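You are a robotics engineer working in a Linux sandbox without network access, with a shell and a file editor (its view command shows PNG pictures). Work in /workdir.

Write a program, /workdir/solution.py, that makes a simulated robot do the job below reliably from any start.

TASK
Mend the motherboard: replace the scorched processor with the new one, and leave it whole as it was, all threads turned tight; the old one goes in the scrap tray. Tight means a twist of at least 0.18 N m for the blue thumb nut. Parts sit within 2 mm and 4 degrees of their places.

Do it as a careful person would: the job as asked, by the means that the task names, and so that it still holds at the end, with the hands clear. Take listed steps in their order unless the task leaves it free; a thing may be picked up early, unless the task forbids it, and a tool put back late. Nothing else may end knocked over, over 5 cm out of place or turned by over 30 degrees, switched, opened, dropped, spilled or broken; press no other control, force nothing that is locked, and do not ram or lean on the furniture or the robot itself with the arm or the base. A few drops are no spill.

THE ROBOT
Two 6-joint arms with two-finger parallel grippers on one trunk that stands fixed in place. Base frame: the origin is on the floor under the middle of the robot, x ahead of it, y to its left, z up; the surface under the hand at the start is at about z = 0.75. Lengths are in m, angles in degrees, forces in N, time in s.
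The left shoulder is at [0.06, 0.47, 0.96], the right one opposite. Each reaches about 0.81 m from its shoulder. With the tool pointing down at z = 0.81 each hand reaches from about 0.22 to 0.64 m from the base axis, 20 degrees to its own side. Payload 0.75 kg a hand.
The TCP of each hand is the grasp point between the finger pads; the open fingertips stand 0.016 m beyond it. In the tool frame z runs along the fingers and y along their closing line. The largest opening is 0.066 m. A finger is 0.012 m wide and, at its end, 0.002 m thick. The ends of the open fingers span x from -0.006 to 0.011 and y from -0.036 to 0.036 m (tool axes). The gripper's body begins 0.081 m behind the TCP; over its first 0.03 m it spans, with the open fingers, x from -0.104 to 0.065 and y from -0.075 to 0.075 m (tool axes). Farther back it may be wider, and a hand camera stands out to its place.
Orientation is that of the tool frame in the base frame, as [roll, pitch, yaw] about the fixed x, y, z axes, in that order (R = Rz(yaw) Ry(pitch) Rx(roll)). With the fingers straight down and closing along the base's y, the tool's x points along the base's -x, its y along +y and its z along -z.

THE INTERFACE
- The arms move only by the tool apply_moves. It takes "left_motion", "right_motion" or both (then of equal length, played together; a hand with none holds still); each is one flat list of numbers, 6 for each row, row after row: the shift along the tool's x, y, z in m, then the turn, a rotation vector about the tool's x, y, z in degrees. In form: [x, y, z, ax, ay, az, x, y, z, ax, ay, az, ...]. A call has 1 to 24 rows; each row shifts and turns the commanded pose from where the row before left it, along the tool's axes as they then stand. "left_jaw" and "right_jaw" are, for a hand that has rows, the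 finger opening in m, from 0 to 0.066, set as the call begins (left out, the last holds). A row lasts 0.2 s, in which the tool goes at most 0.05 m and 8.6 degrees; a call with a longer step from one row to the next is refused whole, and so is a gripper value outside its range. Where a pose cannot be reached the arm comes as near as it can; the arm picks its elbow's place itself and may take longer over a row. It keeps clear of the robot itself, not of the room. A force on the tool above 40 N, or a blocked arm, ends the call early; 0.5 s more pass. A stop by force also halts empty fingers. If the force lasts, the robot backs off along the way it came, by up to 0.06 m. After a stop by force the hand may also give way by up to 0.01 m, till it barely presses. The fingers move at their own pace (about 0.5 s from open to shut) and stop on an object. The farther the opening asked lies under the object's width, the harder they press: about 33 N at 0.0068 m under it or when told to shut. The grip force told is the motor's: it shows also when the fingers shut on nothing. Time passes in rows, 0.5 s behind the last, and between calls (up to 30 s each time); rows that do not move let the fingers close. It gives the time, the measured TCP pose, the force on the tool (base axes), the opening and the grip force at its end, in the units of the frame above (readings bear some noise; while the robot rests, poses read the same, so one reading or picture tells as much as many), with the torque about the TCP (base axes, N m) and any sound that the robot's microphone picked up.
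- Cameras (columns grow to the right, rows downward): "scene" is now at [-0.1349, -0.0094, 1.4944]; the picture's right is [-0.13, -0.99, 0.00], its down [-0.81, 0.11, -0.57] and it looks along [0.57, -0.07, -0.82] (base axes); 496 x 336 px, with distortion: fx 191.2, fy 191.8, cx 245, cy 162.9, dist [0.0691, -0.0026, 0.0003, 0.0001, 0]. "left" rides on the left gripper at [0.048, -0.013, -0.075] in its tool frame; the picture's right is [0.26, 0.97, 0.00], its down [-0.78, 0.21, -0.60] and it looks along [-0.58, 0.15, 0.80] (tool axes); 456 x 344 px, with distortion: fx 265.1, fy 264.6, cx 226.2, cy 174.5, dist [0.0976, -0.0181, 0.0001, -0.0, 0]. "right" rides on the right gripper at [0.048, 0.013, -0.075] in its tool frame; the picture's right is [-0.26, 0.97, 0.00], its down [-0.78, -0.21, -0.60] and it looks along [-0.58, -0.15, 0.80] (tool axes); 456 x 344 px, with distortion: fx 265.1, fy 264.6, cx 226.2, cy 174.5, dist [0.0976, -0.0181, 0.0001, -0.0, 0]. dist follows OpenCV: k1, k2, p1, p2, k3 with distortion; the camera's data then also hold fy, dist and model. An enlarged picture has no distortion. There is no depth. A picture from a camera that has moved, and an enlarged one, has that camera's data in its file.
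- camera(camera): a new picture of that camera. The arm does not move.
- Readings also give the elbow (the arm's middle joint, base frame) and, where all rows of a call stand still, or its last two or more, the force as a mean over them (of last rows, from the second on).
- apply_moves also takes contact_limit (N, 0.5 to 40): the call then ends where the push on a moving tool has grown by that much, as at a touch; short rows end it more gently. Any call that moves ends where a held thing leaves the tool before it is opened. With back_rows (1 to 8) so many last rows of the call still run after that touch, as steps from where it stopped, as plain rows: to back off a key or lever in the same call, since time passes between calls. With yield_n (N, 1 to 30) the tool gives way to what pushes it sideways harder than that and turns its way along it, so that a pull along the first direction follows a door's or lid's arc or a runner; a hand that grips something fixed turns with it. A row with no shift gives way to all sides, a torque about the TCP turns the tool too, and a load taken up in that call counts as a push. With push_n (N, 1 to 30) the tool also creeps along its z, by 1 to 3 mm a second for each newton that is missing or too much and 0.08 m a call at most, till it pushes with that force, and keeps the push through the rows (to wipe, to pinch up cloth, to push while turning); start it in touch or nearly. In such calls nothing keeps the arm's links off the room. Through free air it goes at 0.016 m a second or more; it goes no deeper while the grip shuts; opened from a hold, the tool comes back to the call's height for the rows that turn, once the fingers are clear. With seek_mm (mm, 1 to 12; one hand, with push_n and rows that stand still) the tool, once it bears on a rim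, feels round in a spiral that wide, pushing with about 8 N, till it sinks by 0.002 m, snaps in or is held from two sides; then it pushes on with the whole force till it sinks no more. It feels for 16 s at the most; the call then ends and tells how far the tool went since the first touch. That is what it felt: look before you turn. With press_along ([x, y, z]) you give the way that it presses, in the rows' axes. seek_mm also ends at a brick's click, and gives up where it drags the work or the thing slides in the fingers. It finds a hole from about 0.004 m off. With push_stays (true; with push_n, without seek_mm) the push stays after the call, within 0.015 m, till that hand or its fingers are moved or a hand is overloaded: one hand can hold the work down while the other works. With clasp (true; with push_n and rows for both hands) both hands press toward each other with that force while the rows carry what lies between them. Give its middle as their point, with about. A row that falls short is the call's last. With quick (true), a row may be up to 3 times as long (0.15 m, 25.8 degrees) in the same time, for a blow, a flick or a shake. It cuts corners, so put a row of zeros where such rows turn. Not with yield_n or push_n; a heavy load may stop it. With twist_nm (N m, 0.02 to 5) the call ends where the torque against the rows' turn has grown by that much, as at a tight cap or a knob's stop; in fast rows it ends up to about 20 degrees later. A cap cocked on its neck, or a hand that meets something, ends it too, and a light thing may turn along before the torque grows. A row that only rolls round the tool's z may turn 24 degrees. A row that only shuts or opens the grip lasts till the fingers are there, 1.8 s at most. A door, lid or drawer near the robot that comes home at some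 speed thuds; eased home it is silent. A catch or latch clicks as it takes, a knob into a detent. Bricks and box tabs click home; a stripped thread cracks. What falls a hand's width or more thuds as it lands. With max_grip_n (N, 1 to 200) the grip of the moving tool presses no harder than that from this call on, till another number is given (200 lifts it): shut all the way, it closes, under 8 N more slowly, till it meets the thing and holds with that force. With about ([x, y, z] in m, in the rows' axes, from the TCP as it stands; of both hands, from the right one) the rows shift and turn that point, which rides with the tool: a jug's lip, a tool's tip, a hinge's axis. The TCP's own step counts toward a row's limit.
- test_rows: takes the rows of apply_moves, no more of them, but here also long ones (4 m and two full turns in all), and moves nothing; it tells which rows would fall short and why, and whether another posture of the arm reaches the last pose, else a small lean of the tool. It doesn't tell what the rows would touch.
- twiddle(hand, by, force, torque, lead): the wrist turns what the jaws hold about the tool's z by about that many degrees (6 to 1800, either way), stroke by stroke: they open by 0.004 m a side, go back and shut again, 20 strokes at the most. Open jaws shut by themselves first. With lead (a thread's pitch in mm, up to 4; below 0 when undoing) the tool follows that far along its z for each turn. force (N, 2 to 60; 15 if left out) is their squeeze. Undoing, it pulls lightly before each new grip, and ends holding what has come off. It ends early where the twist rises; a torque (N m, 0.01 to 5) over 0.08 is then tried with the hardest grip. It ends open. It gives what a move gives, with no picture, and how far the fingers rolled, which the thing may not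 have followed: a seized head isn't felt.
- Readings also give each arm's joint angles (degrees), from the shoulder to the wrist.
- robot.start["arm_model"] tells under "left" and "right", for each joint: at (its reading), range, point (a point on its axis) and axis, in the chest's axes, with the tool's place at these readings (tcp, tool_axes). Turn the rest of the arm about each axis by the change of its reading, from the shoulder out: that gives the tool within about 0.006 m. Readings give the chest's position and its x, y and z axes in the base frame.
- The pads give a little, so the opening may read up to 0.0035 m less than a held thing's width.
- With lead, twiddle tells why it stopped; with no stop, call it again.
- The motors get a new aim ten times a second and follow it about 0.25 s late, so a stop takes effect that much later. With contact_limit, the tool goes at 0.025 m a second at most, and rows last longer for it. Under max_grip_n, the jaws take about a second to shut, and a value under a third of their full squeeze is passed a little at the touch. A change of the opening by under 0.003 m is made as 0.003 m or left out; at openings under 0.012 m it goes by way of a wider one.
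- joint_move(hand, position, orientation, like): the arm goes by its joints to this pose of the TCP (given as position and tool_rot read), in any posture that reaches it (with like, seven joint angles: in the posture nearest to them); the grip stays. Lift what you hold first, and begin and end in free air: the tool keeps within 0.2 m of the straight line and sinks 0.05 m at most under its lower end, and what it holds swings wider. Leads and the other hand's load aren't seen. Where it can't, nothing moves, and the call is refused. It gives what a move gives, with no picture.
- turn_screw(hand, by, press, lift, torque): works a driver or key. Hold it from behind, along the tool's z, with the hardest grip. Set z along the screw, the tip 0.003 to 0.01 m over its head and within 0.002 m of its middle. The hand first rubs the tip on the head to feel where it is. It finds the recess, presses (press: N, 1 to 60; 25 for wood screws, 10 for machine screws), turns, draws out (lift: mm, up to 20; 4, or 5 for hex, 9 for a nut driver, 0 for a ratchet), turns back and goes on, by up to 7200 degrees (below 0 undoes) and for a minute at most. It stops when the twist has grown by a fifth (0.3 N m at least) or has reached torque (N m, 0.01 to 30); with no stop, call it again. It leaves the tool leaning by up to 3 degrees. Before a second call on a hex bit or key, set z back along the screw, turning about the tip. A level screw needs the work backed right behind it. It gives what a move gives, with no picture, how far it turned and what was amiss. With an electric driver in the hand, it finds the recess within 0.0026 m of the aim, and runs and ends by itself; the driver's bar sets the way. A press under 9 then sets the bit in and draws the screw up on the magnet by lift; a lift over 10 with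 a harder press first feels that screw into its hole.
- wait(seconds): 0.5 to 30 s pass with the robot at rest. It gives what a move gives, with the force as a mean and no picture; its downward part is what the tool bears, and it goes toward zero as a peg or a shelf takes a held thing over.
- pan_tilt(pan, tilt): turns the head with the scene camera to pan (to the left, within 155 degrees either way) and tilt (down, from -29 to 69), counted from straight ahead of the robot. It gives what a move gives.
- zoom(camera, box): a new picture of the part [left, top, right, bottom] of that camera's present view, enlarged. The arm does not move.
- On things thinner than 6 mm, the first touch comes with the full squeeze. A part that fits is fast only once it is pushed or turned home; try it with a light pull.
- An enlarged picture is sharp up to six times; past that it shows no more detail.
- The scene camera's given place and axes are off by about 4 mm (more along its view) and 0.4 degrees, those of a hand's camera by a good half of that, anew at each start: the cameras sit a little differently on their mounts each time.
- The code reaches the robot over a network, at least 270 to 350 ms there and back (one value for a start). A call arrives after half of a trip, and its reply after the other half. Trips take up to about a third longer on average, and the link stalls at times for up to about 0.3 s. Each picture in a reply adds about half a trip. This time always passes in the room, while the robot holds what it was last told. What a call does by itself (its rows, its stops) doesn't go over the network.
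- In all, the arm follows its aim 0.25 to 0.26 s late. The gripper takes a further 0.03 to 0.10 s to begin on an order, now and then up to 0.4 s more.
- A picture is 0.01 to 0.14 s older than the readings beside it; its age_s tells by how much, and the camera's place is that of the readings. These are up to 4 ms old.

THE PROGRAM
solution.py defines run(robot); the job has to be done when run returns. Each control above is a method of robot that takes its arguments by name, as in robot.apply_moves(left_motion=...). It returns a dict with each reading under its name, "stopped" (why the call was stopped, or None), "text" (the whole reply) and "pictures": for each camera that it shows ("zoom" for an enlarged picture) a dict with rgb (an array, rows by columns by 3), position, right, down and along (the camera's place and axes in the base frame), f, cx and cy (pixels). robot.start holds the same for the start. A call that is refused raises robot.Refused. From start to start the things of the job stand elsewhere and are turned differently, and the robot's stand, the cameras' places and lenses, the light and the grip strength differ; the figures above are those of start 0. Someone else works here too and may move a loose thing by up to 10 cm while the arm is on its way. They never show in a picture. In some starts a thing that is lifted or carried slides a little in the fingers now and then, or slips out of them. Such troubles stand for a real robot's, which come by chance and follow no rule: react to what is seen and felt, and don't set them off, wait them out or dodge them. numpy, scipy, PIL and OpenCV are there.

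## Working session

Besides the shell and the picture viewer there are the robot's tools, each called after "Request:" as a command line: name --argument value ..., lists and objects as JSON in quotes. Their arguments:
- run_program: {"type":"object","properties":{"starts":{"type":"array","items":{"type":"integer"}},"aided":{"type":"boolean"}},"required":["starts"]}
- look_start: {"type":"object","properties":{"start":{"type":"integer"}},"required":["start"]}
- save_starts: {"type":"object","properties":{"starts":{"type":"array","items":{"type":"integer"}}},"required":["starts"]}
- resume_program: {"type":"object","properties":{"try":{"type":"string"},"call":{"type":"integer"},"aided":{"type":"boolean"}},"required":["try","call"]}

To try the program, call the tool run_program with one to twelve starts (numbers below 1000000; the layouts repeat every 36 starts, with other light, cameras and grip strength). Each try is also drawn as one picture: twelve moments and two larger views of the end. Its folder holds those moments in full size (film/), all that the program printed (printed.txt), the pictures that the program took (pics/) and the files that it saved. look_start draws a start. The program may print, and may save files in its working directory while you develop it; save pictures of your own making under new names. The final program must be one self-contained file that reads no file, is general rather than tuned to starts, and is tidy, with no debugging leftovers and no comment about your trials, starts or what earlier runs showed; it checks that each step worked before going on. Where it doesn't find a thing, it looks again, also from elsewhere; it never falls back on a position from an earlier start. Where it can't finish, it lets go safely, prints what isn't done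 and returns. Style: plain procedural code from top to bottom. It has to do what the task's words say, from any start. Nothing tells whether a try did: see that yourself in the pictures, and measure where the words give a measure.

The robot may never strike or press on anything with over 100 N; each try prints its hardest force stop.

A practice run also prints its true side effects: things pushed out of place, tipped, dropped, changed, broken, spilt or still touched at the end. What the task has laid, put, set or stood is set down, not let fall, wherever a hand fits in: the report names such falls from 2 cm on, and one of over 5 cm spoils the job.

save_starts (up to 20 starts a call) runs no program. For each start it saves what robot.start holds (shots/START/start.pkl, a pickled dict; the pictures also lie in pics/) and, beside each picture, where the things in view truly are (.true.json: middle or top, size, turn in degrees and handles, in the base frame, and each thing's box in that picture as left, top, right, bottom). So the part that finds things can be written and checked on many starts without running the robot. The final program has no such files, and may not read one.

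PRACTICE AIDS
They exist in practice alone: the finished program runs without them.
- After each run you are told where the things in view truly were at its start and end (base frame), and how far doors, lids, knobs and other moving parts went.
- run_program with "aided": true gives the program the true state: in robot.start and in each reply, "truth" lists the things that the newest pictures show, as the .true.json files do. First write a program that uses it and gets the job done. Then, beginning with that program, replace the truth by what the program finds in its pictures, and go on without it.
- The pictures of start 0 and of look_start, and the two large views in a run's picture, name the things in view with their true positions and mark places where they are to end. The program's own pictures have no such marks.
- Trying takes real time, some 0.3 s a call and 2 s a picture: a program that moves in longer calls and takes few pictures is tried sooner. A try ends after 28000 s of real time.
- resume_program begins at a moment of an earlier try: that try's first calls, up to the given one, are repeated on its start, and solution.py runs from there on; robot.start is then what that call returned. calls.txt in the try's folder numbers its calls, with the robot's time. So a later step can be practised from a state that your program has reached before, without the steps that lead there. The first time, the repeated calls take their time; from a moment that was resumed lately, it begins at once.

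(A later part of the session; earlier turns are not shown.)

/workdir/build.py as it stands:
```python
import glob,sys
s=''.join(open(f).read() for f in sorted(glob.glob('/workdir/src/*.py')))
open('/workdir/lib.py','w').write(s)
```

```bash
cd /workdir && cat src/e_handling.py
```

```text
# ---------------------------------------------------------------- the bench seen from the head

BENCH = (0.22, 0.66, -0.48, 0.48, TABLE_Z, TABLE_Z)
GRID_MIDDLE, GRID_HALF, GRID_STEP = np.array([0.44, 0, TABLE_Z]), 0.48, 0.004


def survey(world):
    """With the arms out of the way, note where the board and the tray are and where the mat is bare."""
    for arm in world["arms"]:
        park(arm)
    map_board(world)
    view = dict(pic=scene_zoom(world, box_points(BENCH)), cam=world["eye"])
    keep(None, view, world)
    reds = blobs(layer(view, "red") > 0.25, 200)
    if reds:
        corners = on_plane(view["pic"], view["cam"], reds[0], TABLE_Z + 0.015)
        world["tray"] = np.array([*cv2.minAreaRect(np.float32(corners[:, :2]))[0], TABLE_Z + 0.004])
    top = from_above(view["pic"], view["cam"], np.float32(view["pic"]["rgb"]), GRID_MIDDLE, GRID_HALF, GRID_STEP)
    places = GRID_MIDDLE[:2] - GRID_HALF + GRID_STEP * np.dstack(np.indices(top.shape[:2])[::-1])
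    inside = ((places > [BENCH[0], BENCH[2]]) & (places < [0.6, BENCH[3]])).all(2)
    light, tint = top[..., 2], (top[..., 2] - top[..., 0]) / (top[..., 2] + 30)
    usual = np.percentile(tint[inside], 60)
    bare = inside & (light > 0.62 * np.median(light[inside])) & (tint > 0.55 * usual) & (tint < usual + 0.15)
    on_board = np.abs(transform(inv(world["board"]), np.dstack([places, light * 0]))[..., :2] - [0, -0.005]) < [0.11, 0.1]
    bare = cv2.medianBlur(np.uint8(bare & ~on_board.all(2)), 3)
    world.update(places=places, room=cv2.distanceTransform(bare, cv2.DIST_L2, 5) * GRID_STEP)


def free_spot(world, thing, grip, arms):
    """A pose on the bare mat at which the first arm can set the thing down and all the arms reach it."""
    places, room, long = world["places"], world["room"], thing["box"] == SINK["box"]
    cost = 10 * norm(places - thing["pose"][:2, 3], axis=2) + (np.maximum(0.285 - places[..., 0], 0) / 0.015) ** 2
    for arm in arms:
        cost += (np.maximum(np.abs(distance(arm, places) - 0.41) - 0.14, 0) / 0.015) ** 2
    if thing["box"] != CHIP["box"]:
        cost += 5 * np.all([distance(arm, places) < 0.66 for arm in world["arms"]], 0)
    options = []
    for yaw in np.arange(0, 360, 15) * DEG:
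        spare = room - thing["box"][3] - 0.022
        for end in (-0.07, 0.07) * long:
            shift = np.round(end * np.array([np.sin(yaw), np.cos(yaw)]) / GRID_STEP).astype(int)
            spare = np.minimum(spare, np.roll(room, shift, (0, 1)) - 0.028)
        total = cost + (np.maximum(0.02 - spare, 0) / 0.012) ** 2 + (np.minimum(spare, 0) / 0.002) ** 2
        T = level([*places.reshape(-1, 2)[total.argmin()], TABLE_Z], yaw)
        options.append((total.min() + strain(arms[0], T @ grip), T))
    trace("spot", *min(options, key=lambda option: option[0]))
    return min(options, key=lambda option: option[0])[1]


def sightings(world, thing):
    """Where the head sees something like the thing: round its last place first, then all over the bench."""
    middles = [(x, y) for x in (0.5, 0.32) for y in (0.3, 0.1, -0.1, -0.3)]
    for x, y in [thing["pose"][:2, 3]] + middles:
        for arm in world["arms"]:
            park(arm)
        area = box_points((x - 0.13, x + 0.13, y - 0.15, y + 0.15, TABLE_Z, TABLE_Z))
        view = dict(pic=scene_zoom(world, area), cam=world["eye"], hidden=0)
        keep(None, view, world)
        yield from [T for T in thing["guesses"](view, np.array([x, y, TABLE_Z + 0.008]))
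                    if not is_other(world, thing, view, T)]


# ---------------------------------------------------------------- picking and placing

LEANS = [PLUMB, *(s * lean * DEG for lean in range(4, 27, 3) for s in (1, -1))]


def nearer_arm(world, point):
    return min(world["arms"], key=lambda arm: distance(arm, point))


def best_fit(world, thing, view, guesses, spread):
    fits = [fit_part(view, thing["edges"], guess, spread) for guess in guesses]
    fits = [fit for fit in fits if fit[1] > thing["match"] and not is_other(world, thing, view, fit[0])]
    return max(fits, key=lambda fit: fit[1], default=(None, 0.0))


def see(world, arm, thing, view=None):
    """Update the thing's pose from a hand picture, enlarged unless one is given; False if it does not show."""
    guess, spread = thing["pose"], [0.006, 0.006, 0.006, 0.15, 0.15, 0.15]
    view = view or close_up(arm, transform(guess, box_points(thing["box"], 0.007)))
    T, share = best_fit(world, thing, view, [guess], spread)
    if share < 0.8:
        guesses = [facing_like(thing, U, yaw_of(guess)) for U in thing["guesses"](view, guess[:3, 3])]
        T, share = max((T, share), best_fit(world, thing, view, guesses[:4], spread), key=lambda fit: fit[1])
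    keep(arm, view, world)
    trace("see", thing["name"], share, *([] if T is None else [T, "board", inv(world["board"]) @ T, "hand", (inv(tool(arm)) @ T)[:3, 3] * 1e3]))
    if T is not None:
        thing["pose"] = T
    return T is not None


def crowding(view, thing):
    """For a grip across the thing's y and x, how much of the fingers' room is taken by something dark."""
    shares, image = [], layer(view, "grey")
    for turn, half in ((0, thing["box"][3]), (np.pi / 2, thing["box"][1])):
        zone = [[(x, s * (half + y), 0.008) for x in np.linspace(-0.01, 0.01, 9) for y in np.linspace(0.002, 0.014, 7)]
                for s in (-1, 1)]
        pixels = project(view["pic"], view["cam"], transform(thing["pose"] @ level((0, 0, 0), turn), zone))
        dark = sample(image, pixels) < 0.68 * np.median(image[view["hidden"] == 0])
        shares.append(dark.mean())
    trace("crowding", *shares)
    return np.array(shares) - min(shares)


def hover(world, thing, turn=0.0):
    """Bring the nearer hand over the thing's last known place and look for the thing from there."""
    point = thing["pose"][:3, 3]
    arm = nearer_arm(world, point)
    ahead, back = bearing(arm, point), max(distance(arm, point) - 0.55, 0.01)
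    for other in world["arms"]:
        if other is not arm:
            park(other)
    travel(arm, hand_down([*point[:2] - back * np.array([np.cos(ahead), np.sin(ahead)]), CARRY_Z], ahead + turn))
    set_jaw(arm, 0.066, 1)
    view = look(world, arm)
    if not see(world, arm, thing, view):
        return False
    on_holder = thing["box"] == CHIP["box"] and not is_on_board(world, thing["pose"])
    thing["crowding"] = crowding(view, thing) * on_holder
    return True


def is_on_board(world, T):
    return (np.abs((inv(world["board"]) @ T)[:2, 3]) < [0.1, 0.09]).all()


def find(world, thing):
    if thing["known"] and hover(world, thing):
        return
    tried = []
    for T in sightings(world, thing):
        if T[0, 3] > 0.24 and all(norm(T[:2, 3] - place) > 0.03 for place in tried):
            tried.append(T[:2, 3])
            thing.update(pose=facing_like(thing, T, yaw_of(thing["pose"])), known=True, failed=np.zeros(2))
            if hover(world, thing) or hover(world, thing, 100 * DEG):
                return
    raise RuntimeError("the %s was not found" % thing["name"])


def grip_on(thing, side, lean):
    """The tool's pose in the thing's frame, with the camera looking along one of its four sides."""
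    return hand_down((0, 0, thing["depth"] + 0.004 * abs(lean)), side * np.pi / 2, lean)


def plan_grip(world, thing, target=None):
    """The cost, arm, side and lean of the best grip on the thing that also suits the target, if one is given."""
    ends, options = [T for T in (thing["pose"], target) if T is not None], []
    in_socket = thing["box"] == CHIP["box"] and any(norm((T - world["board"])[:2, 3]) < 0.008 for T in ends)
    for arm in world["arms"]:
        for side in range(0, 4, 1 + in_socket):
            for lean in LEANS:
                cost = max(strain(arm, T @ grip_on(thing, side, lean)) for T in ends) + (lean / (8 * DEG)) ** 2
                cost += 300 * thing["crowding"][side % 2] + 60 * (thing["failed"] - thing["failed"].min())[side % 2]
                options.append((cost, arm, side, lean))
    return min(options, key=lambda option: option[0])


def check_hold(world, arm, thing):
    """Whether the thing is in the fingers; measures how it lies there."""
    if np.abs(arm["opening"] - np.array(thing["widths"])).min() > 0.005:
        return False
    thing["pose"] = tool(arm) @ inv(arm["grip"])
    if see(world, arm, thing):
        arm["grip"] = inv(thing["pose"]) @ tool(arm)
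    return True


def pick(world, arm, thing, side, lean):
    """Take the thing and lift it; False if it is not where it was or does not come along."""
    grip, clear = grip_on(thing, side, lean), thing["box"][5] - thing["depth"] + 0.012
    trace("PICK", thing["name"], arm["name"], side, lean / DEG)
    grasp = thing["pose"] @ grip
    travel(arm, raised(grasp, CARRY_Z - grasp[2, 3]))
    set_jaw(arm, min(thing["widths"][side % 2] + 0.011, 0.066), 1)
    for height in (clear + 0.012, clear):
        steer(arm, thing["pose"] @ pose((0, 0, height)) @ grip, 0.002, 2)
        expected = thing["pose"]
        if height == clear:
            look(world, arm)
        if not see(world, arm, thing) or norm(gap(expected, thing["pose"])[:3]) > 0.015:
            return False
    steer(arm, thing["pose"] @ pose((0, 0, clear - 0.006)) @ grip, 0.001, 2)
    grasp = thing["pose"] @ grip
    if thing["depth"] < 0:
        steer(arm, over(arm, grasp, 0.004), 0.001, 3)
        for _ in range(3):
            left = tool(arm)[2, 3] - grasp[2, 3]
            if left < 0.0005 or probe(arm, left + 0.001) < 0.0004:
                break
    else:
        steer(arm, grasp, 0.001, 3)
    if not see(world, arm, thing) or norm(gap(tool(arm), thing["pose"] @ grip)[:3]) > 0.0045:
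        thing["failed"][side % 2] += 1
        return False
    set_jaw(arm, 0)
    arm["grip"] = inv(thing["pose"]) @ tool(arm)
    st(arm, world["board"], "shut")  # trace(
    rise(arm)
    return check_hold(world, arm, thing)


def let_go(arm):
    probe(arm, 0)
    set_jaw(arm, min(arm["opening"] + 0.01, 0.066))


def carry(world, arm, thing, target, height):
    """Bring the held thing to this height over the target; False if it is lost on the way."""
    T = target @ arm["grip"]
    travel(arm, raised(T, CARRY_Z - T[2, 3]))
    if not arm["reply"]["stopped"]:
        steer(arm, raised(T, height + 0.012), 0.003, 1)
    look(world, arm)
    if check_hold(world, arm, thing):
        steer(arm, raised(target, height) @ arm["grip"], 0.002, 3)
        return True
    thing["pose"] = level([*tool(arm)[:2, 3], TABLE_Z + 0.01], yaw_of(thing["pose"]))
    return False


def set_down(world, arm, thing, target):
    """Set the held thing on a level surface; True if it was still held when it touched."""
    trace("SET DOWN", thing["name"], target)
    if not carry(world, arm, thing, target, 0.009):
        return False
    touch_down(arm)
    held = check_hold(world, arm, thing)
    let_go(arm)
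    rise(arm)
    thing["failed"] = np.zeros(2)
    return held


def land(world, arm, thing, target):
    """Lower the held thing lightly until it rests, aiming through the target; False if it is lost."""
    steer(arm, over(arm, target @ arm["grip"], 0.0045), 0.0004, 6)
    probe(arm, tool(arm)[2, 3] - (target @ arm["grip"])[2, 3] + 0.005)
    look(world, arm)
    return check_hold(world, arm, thing)


def aims_round(target):
    return [pose(shift) @ target for shift in [(0, 0, 0)] * 2 + list(circle(0.0012, 0, 5)[:, 0])]


def insert(world, arm, thing, seat, entry):
    """Fit the held thing into its seat, whose guides begin `entry` above it; it stays held if it will not go in."""
    trace("INSERT", thing["name"])
    if not carry(world, arm, thing, seat, entry + 0.008):
        return False
    look(world, arm)
    for target in aims_round(raised(seat, entry - 0.001)):
        if not land(world, arm, thing, target):
            return False
        if thing["pose"][2, 3] < seat[2, 3] + entry - 0.002:
            steer(arm, raised(seat, 0.001) @ arm["grip"], 0.002, 1)
            touch_down(arm)
            if check_hold(world, arm, thing) and thing["pose"][2, 3] < seat[2, 3] + 0.45 * entry:
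                let_go(arm)
                rise(arm, seat[2, 3] + thing["box"][5] + 0.01)
                look(world, arm)
                return see(world, arm, thing) and is_seated(thing, seat)
        steer(arm, raised(tool(arm), seat[2, 3] + entry + 0.004 - thing["pose"][2, 3]), 0.001, 1)
    rise(arm)
    return False


def is_seated(thing, seat):
    miss = gap(thing["pose"], seat)
    return norm(miss[:2]) < 0.002 and miss[2] < 0.0017 and norm(miss[3:]) < 3 * DEG


def holds(arm):
    return arm["reply"][arm["name"] + "_grip_force"] > 5 and arm["opening"] > 0.003


def put_aside(world, arm, thing, *others):
    """Set the held thing on the mat, where this arm and the others reach it."""
    return set_down(world, arm, thing, free_spot(world, thing, arm["grip"], [arm, *others]))


def bring(world, thing, goal, finish):
    """Take the thing to the pose goal() and call finish(arm, pose) there, until that succeeds.

    Where no one grip suits both ends, the thing is set on the mat in between.
    """
    for _ in range(9):
        survey(world)
        find(world, thing)
        target = goal()
        cost, arm, side, lean = plan_grip(world, thing, target)
        easiest = plan_grip(world, thing)
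        taker = nearer_arm(world, target[:3, 3])
        needed = min(strain(taker, target @ grip_on(thing, s, x)) + (x / (8 * DEG)) ** 2 for s in (0, 2) for x in LEANS)
        direct = cost < max(easiest[0], needed) + 25
        trace("BRING", thing["name"], cost, easiest[0], needed, direct)
        if not direct:
            arm, side, lean = easiest[1:]
        for other in world["arms"]:
            if other is not arm:
                park(other)
        if pick(world, arm, thing, side, lean) and direct and finish(arm, target):
            return
        if holds(arm):
            put_aside(world, arm, thing, taker)
    raise RuntimeError("the %s could not be brought to its place" % thing["name"])
```

```bash
cd /workdir && cat src/f_nuts.py src/g_job.py src/z_dev.py
```

```text
# ---------------------------------------------------------------- the thumb nuts

NUT_SEAT, NUT_GRASP, NUT_OPEN, PITCH = 0.786, 0.792, 0.033, 0.001
TWIST_ENOUGH, TWIST_MOST = 0.23, 0.38


def stud(world, nut, z):
    return transform(world["board"], (nut["end"] * STUD_X, 0, z))


def stroke_plan(arm, point, leans=LEANS):
    """The lean for turning a nut at this point, and how far to either side the hand can then turn."""
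    plans = []
    for lean in leans:
        half = 0.0
        while half < 145 * DEG and all(stretch(arm, as_read(arm, hand_down(point, bearing(arm, point) + s * half, lean)))
                                       < 0.589 for s in (-1, 1)):
            half += 5 * DEG
        plans.append((lean, half))
    return max(plans, key=lambda plan: plan[1] - 1.5 * abs(plan[0]))


def swing(arm, axis, angle, climb=0.0, press=0.0, **options):
    """Turn the hand about the upright through `axis`; returns how far it turned."""
    start, before = tool(arm), wrap(heading_of(tool(arm)) - bearing(arm, axis))
    step = (20 if tilt_of(start) > 176 * DEG else 7) * DEG
    count, goals = int(abs(angle) / step) + 1, [arm["joints"]]
    for share in np.arange(1, count + 1) / count:
        T = level(axis + [0, 0, climb * share], angle * share) @ pose(-axis) @ start
        goals.append(joints_for(arm, as_read(arm, T), goals[-1]))
    drive(arm, [q + dip(arm, press) for q in goals[1:]], free=False, quick=True, **options)
    return wrap(heading_of(tool(arm)) - bearing(arm, axis)) - before


def take_nut(world, arm, point, roll, lean):
    """Shut the fingers on the nut on a stud, with the hand turned by `roll` from straight ahead."""
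    ahead = bearing(arm, point)
    if holds(arm):
        probe(arm, 0)
    set_jaw(arm, NUT_OPEN, 2)
    if arm["adrift"] or norm(tool(arm)[:3, 3] - point) > 0.008:
        if tool(arm)[2, 3] < CARRY_Z - 0.015:
            rise(arm)
        travel(arm, hand_down([*point[:2], CARRY_Z], ahead + roll, lean))
        look(world, arm)
        steer(arm, hand_down(point + [0, 0, 0.022], ahead + roll, lean), 0.001)
    else:
        swing(arm, point, roll - wrap(heading_of(tool(arm)) - ahead))
    look(world, arm)
    steer(arm, hand_down(point, ahead + roll, lean), 0.0009)
    set_jaw(arm, 0)
    st(arm, world["board"], "shut")  # trace(
    return abs(arm["opening"] - NUT["widths"][0]) < 0.003


def unscrew(world, nut):
    """Undo a nut and set it on the mat."""
    survey(world)
    point = stud(world, nut, NUT_GRASP)
    arm = nearer_arm(world, point)
    lean, half = stroke_plan(arm, point)
    trace("UNSCREW", arm["name"], lean / DEG, half / DEG, distance(arm, point))
    turned = 0.0
    while take_nut(world, arm, point, -half, lean):
        if turned > 12 * 2 * np.pi:
            raise RuntimeError("a thumb nut does not come off")
        turned += max(swing(arm, point, 2 * half, PITCH * half / np.pi), 20 * DEG)
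        st(arm, world["board"], "turned %.0f" % (turned / DEG))  # trace(
        arm["grip"] = inv(level(point, heading_of(tool(arm)))) @ tool(arm)
        if turned > 4 * 2 * np.pi and probe(arm, -0.007) < -0.002:
            break
    rise(arm)
    if check_hold(world, arm, nut):
        put_aside(world, arm, nut)


def start_nut(world, arm, nut):
    """Set the held nut on its stud and turn it until the thread holds it."""
    top = stud(world, nut, STUD_TOP)
    arm["grip"] = level((0, 0, 0), -heading_of(arm["grip"])) @ arm["grip"]
    half = stroke_plan(arm, top, [np.arcsin(arm["grip"][0, 2])])[1]
    target = level(top - [0, 0, 0.0007], bearing(arm, top) + half)
    trace("START NUT", half / DEG)
    if half < 20 * DEG or not carry(world, arm, nut, target, 0.009):
        return False
    look(world, arm)
    if not land(world, arm, nut, target @ pose((0, 0.004, 0))):
        return False
    on_top = transform(arm["read"] @ inv(arm["grip"]), (0, 0, 0))[2]
    for aim in aims_round(target):
        probe(arm, -0.004)
        if not land(world, arm, nut, aim):
            return False
        trace("sunk", (on_top - (arm["read"] @ inv(arm["grip"]))[2, 3]) * 1e3)
        if (arm["read"] @ inv(arm["grip"]))[2, 3] < on_top - 0.001:
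            turned = swing(arm, top, -2 * half, -PITCH * half / np.pi, 0.004, twist_nm=0.15)
            st(arm, world["board"], "started %.0f" % (turned / DEG))  # trace(
            if probe(arm, -0.007) > -0.002:
                return holds(arm)
            swing(arm, top, -turned)
    rise(arm)
    return False


def tighten(arm, point):
    """Turn on in small steps until the fingers slip; returns the twist that the nut bore."""
    twists = [0.0]
    while len(twists) < 9 and min(twists[-2:]) < TWIST_MOST:
        turn = level(as_read(arm, pose(point))[:3, 3], -2.5 * DEG) @ pose(-as_read(arm, pose(point))[:3, 3])
        send(arm, [nudged(arm["aim"], gap(arm["read"], turn @ arm["read"]))])
        twists.append(arm["reply"][arm["name"] + "_ft_torque"][2])
    trace("twists", twists)
    return sorted(twists)[-2]


def run_down(world, arm, nut):
    """Turn a nut down its thread until it is tight; True if it then sits on the strap."""
    point = stud(world, nut, NUT_GRASP)
    lean, half = stroke_plan(arm, point)
    for _ in range(int(10 * np.pi / half) + 4):
        if not take_nut(world, arm, point, half, lean):
            return False
        turned = swing(arm, point, -2 * half, -PITCH * half / np.pi, twist_nm=0.13)
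        st(arm, world["board"], "turned %.0f" % (turned / DEG))  # trace(
        if arm["reply"]["stopped"] and take_nut(world, arm, point - [0, 0, 0.002], 10 * DEG, lean):
            if tighten(arm, point) > TWIST_ENOUGH:
                let_go(arm)
                look(world, arm)
                nut["pose"] = level(stud(world, nut, NUT_SEAT), 0)
                return see(world, arm, nut) and nut["pose"][2, 3] < NUT_SEAT + 0.002
    raise RuntimeError("a thumb nut does not get tight")


def screw_on(world, nut):
    for _ in range(7):
        survey(world)
        point = stud(world, nut, NUT_GRASP)
        arm = nearer_arm(world, point)
        find(world, nut)
        place = nut["pose"][:3, 3]
        if norm(place[:2] - point[:2]) < 0.004:
            unscrew(world, nut)
            continue
        taker = arm if distance(arm, place) < 0.58 else nearer_arm(world, place)
        lean = stroke_plan(taker, point if taker is arm else place)[0]
        nut["pose"] = min((facing_like(nut, nut["pose"], yaw) for yaw in np.arange(0, 360, 15) * DEG),
                          key=lambda T: strain(taker, T @ grip_on(nut, 0, lean)))
        for other in world["arms"]:
            if other is not taker:
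                park(other)
        if pick(world, taker, nut, 0, lean) and taker is arm and start_nut(world, arm, nut):
            if run_down(world, arm, nut):
                return
        elif holds(taker):
            put_aside(world, taker, nut, arm)
    raise RuntimeError("a thumb nut could not be screwed on")


# ---------------------------------------------------------------- the job

CHIP_SEAT, SINK_SEAT = 0.7744, 0.779


def get_ready(world):
    for arm, side in zip(world["arms"], (1, -1)):
        for place in ((0.33, 0.4 * side, 0.93), (0.3, 0.3 * side, 0.9), (0.36, 0.5 * side, 0.95)):
            travel(arm, hand_down(place, 0))
            if calibrate_camera(arm):
                break
        park(arm)
    find_board(world)
    for arm in world["arms"]:
        find_hand(world, arm)
        park(arm)
    parts = dict(near=dict(NUT, name="first thumb nut", end=-1, twin="far", at=(-STUD_X, 0, NUT_SEAT)),
                 far=dict(NUT, name="second thumb nut", end=1, twin="near", at=(STUD_X, 0, NUT_SEAT)),
                 sink=dict(SINK, name="heat sink", at=(0, 0, SINK_SEAT)),
                 old=dict(CHIP, name="scorched processor", scorched=True, at=(0, 0, CHIP_SEAT)),
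                 new=dict(CHIP, name="new processor", scorched=False, at=(-0.22, 0.03, TABLE_Z)))
    world["things"] = {key: dict(part, pose=world["board"] @ pose(part["at"]), known=key != "new", failed=np.zeros(2))
                       for key, part in parts.items()}


def clear_off(world, thing):
    """Move the thing from the board to the mat, unless it lies there."""
    for _ in range(6):
        if not is_on_board(world, thing["pose"]) and thing["pose"][2, 3] < TABLE_Z + 0.007:
            return
        survey(world)
        find(world, thing)
        _, arm, side, lean = plan_grip(world, thing)
        for other in world["arms"]:
            if other is not arm:
                park(other)
        pick(world, arm, thing, side, lean)
        if holds(arm):
            put_aside(world, arm, thing)
    raise RuntimeError("the %s could not be taken off" % thing["name"])


def remove_nuts(world):
    for key in ("near", "far"):
        unscrew(world, world["things"][key])
        clear_off(world, world["things"][key])


def remove_sink(world):
    clear_off(world, world["things"]["sink"])
    world["raised"] = FITTINGS


def scrap_old(world):
    old = world["things"]["old"]

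    def in_tray():
        arm = nearer_arm(world, world["tray"])
        return level(world["tray"], bearing(arm, world["tray"]))

    def lay_in(arm, target):
        if not set_down(world, arm, old, target):
            return False
        survey(world)
        return norm(old["pose"][:2, 3] - world["tray"][:2]) < 0.028

    bring(world, old, in_tray, lay_in)


def fit(world, thing, height, entry):
    bring(world, thing, lambda: raised(world["board"], height), lambda arm, seat: insert(world, arm, thing, seat, entry))


def fit_new(world):
    fit(world, world["things"]["new"], CHIP_SEAT, 0.0035)


def fit_sink(world):
    fit(world, world["things"]["sink"], SINK_SEAT, 0.011)
    world["raised"] = FITTINGS + COOLER


def fit_nuts(world):
    for key in ("near", "far"):
        screw_on(world, world["things"][key])


STEPS = [(get_ready, "find the board"), (remove_nuts, "undo the thumb nuts"), (remove_sink, "take the heat sink off"),
         (scrap_old, "put the scorched processor in the tray"), (fit_new, "fit the new processor"),
         (fit_sink, "put the heat sink back"), (fit_nuts, "tighten the thumb nuts")]


def run(robot):
    world = dict(robot=robot)
    world["arms"] = [new_arm(world, name) for name in ("left", "right")]
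    for done, (step, _) in enumerate(STEPS):
        try:
            step(world)
        except (RuntimeError, robot.Refused) as trouble:
            print("Stopped: %s. Not done: %s." % (trouble, "; ".join(words for _, words in STEPS[done:])))
            break
    for arm in world["arms"]:
        if holds(arm):
            touch_down(arm)
            let_go(arm)
        park(arm)


import pickle, os
np.set_printoptions(precision=2, suppress=True, linewidth=200)
KEPT = []
def fmt(x):
    if isinstance(x, np.ndarray) and x.shape == (6,):
        return "[%.1f %.1f %.1f|%.1f %.1f %.1f]" % (*x[:3] * 1e3, *x[3:] / DEG)
    if isinstance(x, np.ndarray) and x.shape == (4, 4):
        return "<%.1f %.1f %.1f yaw %.1f tilt %.1f>" % (*x[:3, 3] * 1e3, yaw_of(x) / DEG, tilt_of(x) / DEG)
    if isinstance(x, float):
        return "%.4g" % x
    return str(x)
def trace(*a):
    with open("trace.txt", "a") as f:
        print(*map(fmt, a), file=f)
def keep(arm, view, world=None):
    os.makedirs("views", exist_ok=True)
    n = len(KEPT); KEPT.append(0)
    extra = {k: arm.get(k) for k in ("name", "mount", "opening", "read", "joints", "grip")} if arm else {}
    if world: extra.update(board=world["board"], raised=world["raised"])
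    view = {k: v for k, v in view.items() if k in ("pic", "cam", "hidden", "drawn", "fixed", "board", "true")}
    pickle.dump({**view, **extra}, open("views/%03d.pkl" % n, "wb"))
    trace("view", n, arm and arm["reply"]["time_s"], view.get("fixed"))
def save_state(world, name="state.pkl"):
    strip = lambda d: {k: v for k, v in d.items() if k != "robot"}
    w = strip(world); w["arms"] = [strip(a) for a in world["arms"]]
    pickle.dump(w, open(name, "wb"))
def load_state(robot, name):
    w = pickle.load(open(name, "rb")); w["robot"] = robot
    for a in w["arms"]: a["robot"] = robot
    return w
def truth(world, *names):
    r = world["robot"].camera(camera="scene")
    for t in r.get("truth", []):
        if any(n in t["name"] for n in names): trace("   truth", t["name"], t.get("centre"), t.get("yaw"), t.get("tilt"))
def brief(r):
    return " | ".join(l for l in r["text"].split("\n") if not any(k in l for k in ("elbow", "chest", "head pan", "joint angles")))
def st(a,B,tag=''):
    r=a['reply'];n=a['name']
    trace('  ',tag,'t',r['time_s'],(inv(B)@tool(a))[:3,3]*1e3,'aim-read',(inv(B)[:3,:3]@(a['aim']-a['read'])[:3,3])*1e3,'roll %.0f'%(a['joints'][5]/DEG),'F',r[n+'_ft_force'],r[n+'_ft_torque'],r[n+'_grip_width'],r[n+'_grip_force'],r['stopped'] or '',*[l for l in r['text'].split('\n') if 'sound' in l or 'hear' in l])
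def zoom(a,box=(150,100,320,250)):
    pic=a['robot'].zoom(camera=a['name'],box=list(box))['pictures']['zoom']
    v=dict(pic=pic,cam=tool(a)@a['mount']@inv(a['stated'])@inv(a['read'])@stated_pose(pic),hidden=np.zeros(pic['rgb'].shape[:2],np.uint8));keep(a,v);return v
def odd(r):
    x=[l for l in r.get("text","").split("\n") if l and not l.startswith(("left","right","time_s","chest","head pan"))]
    if x: trace("  NOTE", r.get("time_s"), " | ".join(x)[:300])
def dev_run(robot, state=None, first=0, last=99):
    import traceback
    if state: world = load_state(robot, state)
    else:
        world = dict(robot=robot); world["arms"] = [new_arm(world, n) for n in ("left", "right")]
    if state:
        for t in world.get("things", {}).values():
            t.update(NUT if "nut" in t["name"] else SINK if "sink" in t["name"] else CHIP)
    for k, (step, words) in enumerate(STEPS):
        if first <= k <= last:
            save_state(world, "s%d.pkl" % k); trace("STEP", k, words, robot.wait(seconds=0.5)["time_s"])
            try: step(world)
            except Exception:
                trace(traceback.format_exc()); print("FAILED", words, traceback.format_exc().split("\n")[-2]); return
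    for a in world["arms"]: park(a)
    save_state(world, "s%d.pkl" % (min(last, k) + 1)); trace("DONE")
```

```bash
cd /workdir && python3 build.py && python3 -c "import lib"
```

```text
(no output)
```

Request:
run_program --starts '[33,12]' --aided true

```text
start 33: the program ran to its end; ended at 1312 s after 694 calls; force stops 0; side effects: none; picture: runs/028_start33/film.png
truly, at the start (base frame, m): returned motherboard middle [0.399, 0.124, 0.772], turned -108.0 degrees; new processor middle [0.356, 0.32, 0.759], turned -148.0 degrees; heat sink middle [0.404, 0.122, 0.797], turned -108.0 degrees; blue thumb nut middle [0.425, 0.185, 0.794], turned -108.0 degrees; blue thumb nut middle [0.384, 0.06, 0.794], turned -108.0 degrees; scrap tray top [0.443, -0.138, 0.754], turned -106.0 degrees; scrap tray middle [0.443, -0.138, 0.761], turned -106.0 degrees; processor holder middle [0.399, 0.344, 0.76], turned -92.0 degrees; processor change leaflet middle [0.678, 0.062, 0.883], turned -82.0 degrees
truly, at the end (base frame, m): returned motherboard middle [0.399, 0.124, 0.772], turned -108.0 degrees; heat sink middle [0.403, 0.124, 0.797], turned -108.0 degrees; blue thumb nut middle [0.425, 0.186, 0.794], turned 107.0 degrees; blue thumb nut middle [0.383, 0.06, 0.794], turned 104.0 degrees; scorched processor middle [0.439, -0.144, 0.756], turned 40.0 degrees; scrap tray top [0.443, -0.138, 0.754], turned -106.0 degrees; processor holder middle [0.4, 0.344, 0.76], turned -92.0 degrees

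start 12: the program ran to its end; ended at 683 s after 337 calls; force stops 7, the hardest at 40 N; side effects: none; picture: runs/028_start12/film.png
truly, at the start (base frame, m): returned motherboard middle [0.424, 0.023, 0.772], turned -64.0 degrees; new processor middle [0.413, 0.195, 0.759], turned 100.0 degrees; heat sink middle [0.428, 0.025, 0.797], turned -64.0 degrees; blue thumb nut middle [0.4, 0.085, 0.794], turned -64.0 degrees; blue thumb nut middle [0.457, -0.034, 0.794], turned -64.0 degrees; scrap tray top [0.485, -0.212, 0.754], turned -72.0 degrees; scrap tray middle [0.485, -0.212, 0.761], turned -72.0 degrees; processor holder middle [0.405, 0.247, 0.76], turned -83.0 degrees; processor change leaflet middle [0.703, 0.002, 0.883], turned -96.0 degrees
truly, at the end (base frame, m): returned motherboard middle [0.399, -0.009, 0.772], turned -82.0 degrees; new processor middle [0.413, 0.195, 0.759], turned 100.0 degrees; heat sink middle [0.404, -0.008, 0.797], turned -82.0 degrees; blue thumb nut middle [0.325, 0.16, 0.757], turned -78.0 degrees; blue thumb nut middle [0.412, -0.074, 0.796], turned 10.0 degrees; scorched processor middle [0.404, -0.008, 0.777], turned -82.0 degrees; scrap tray top [0.485, -0.212, 0.754], turned -72.0 degrees; scrap tray middle [0.485, -0.212, 0.761], turned -72.0 degrees; processor change leaflet middle [0.703, 0.002, 0.883], turned -96.0 degrees; processor holder middle [0.405, 0.247, 0.76], turned -83.0 degrees
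FAILED undo the thumb nuts RuntimeError: the second thumb nut could not be taken off
```

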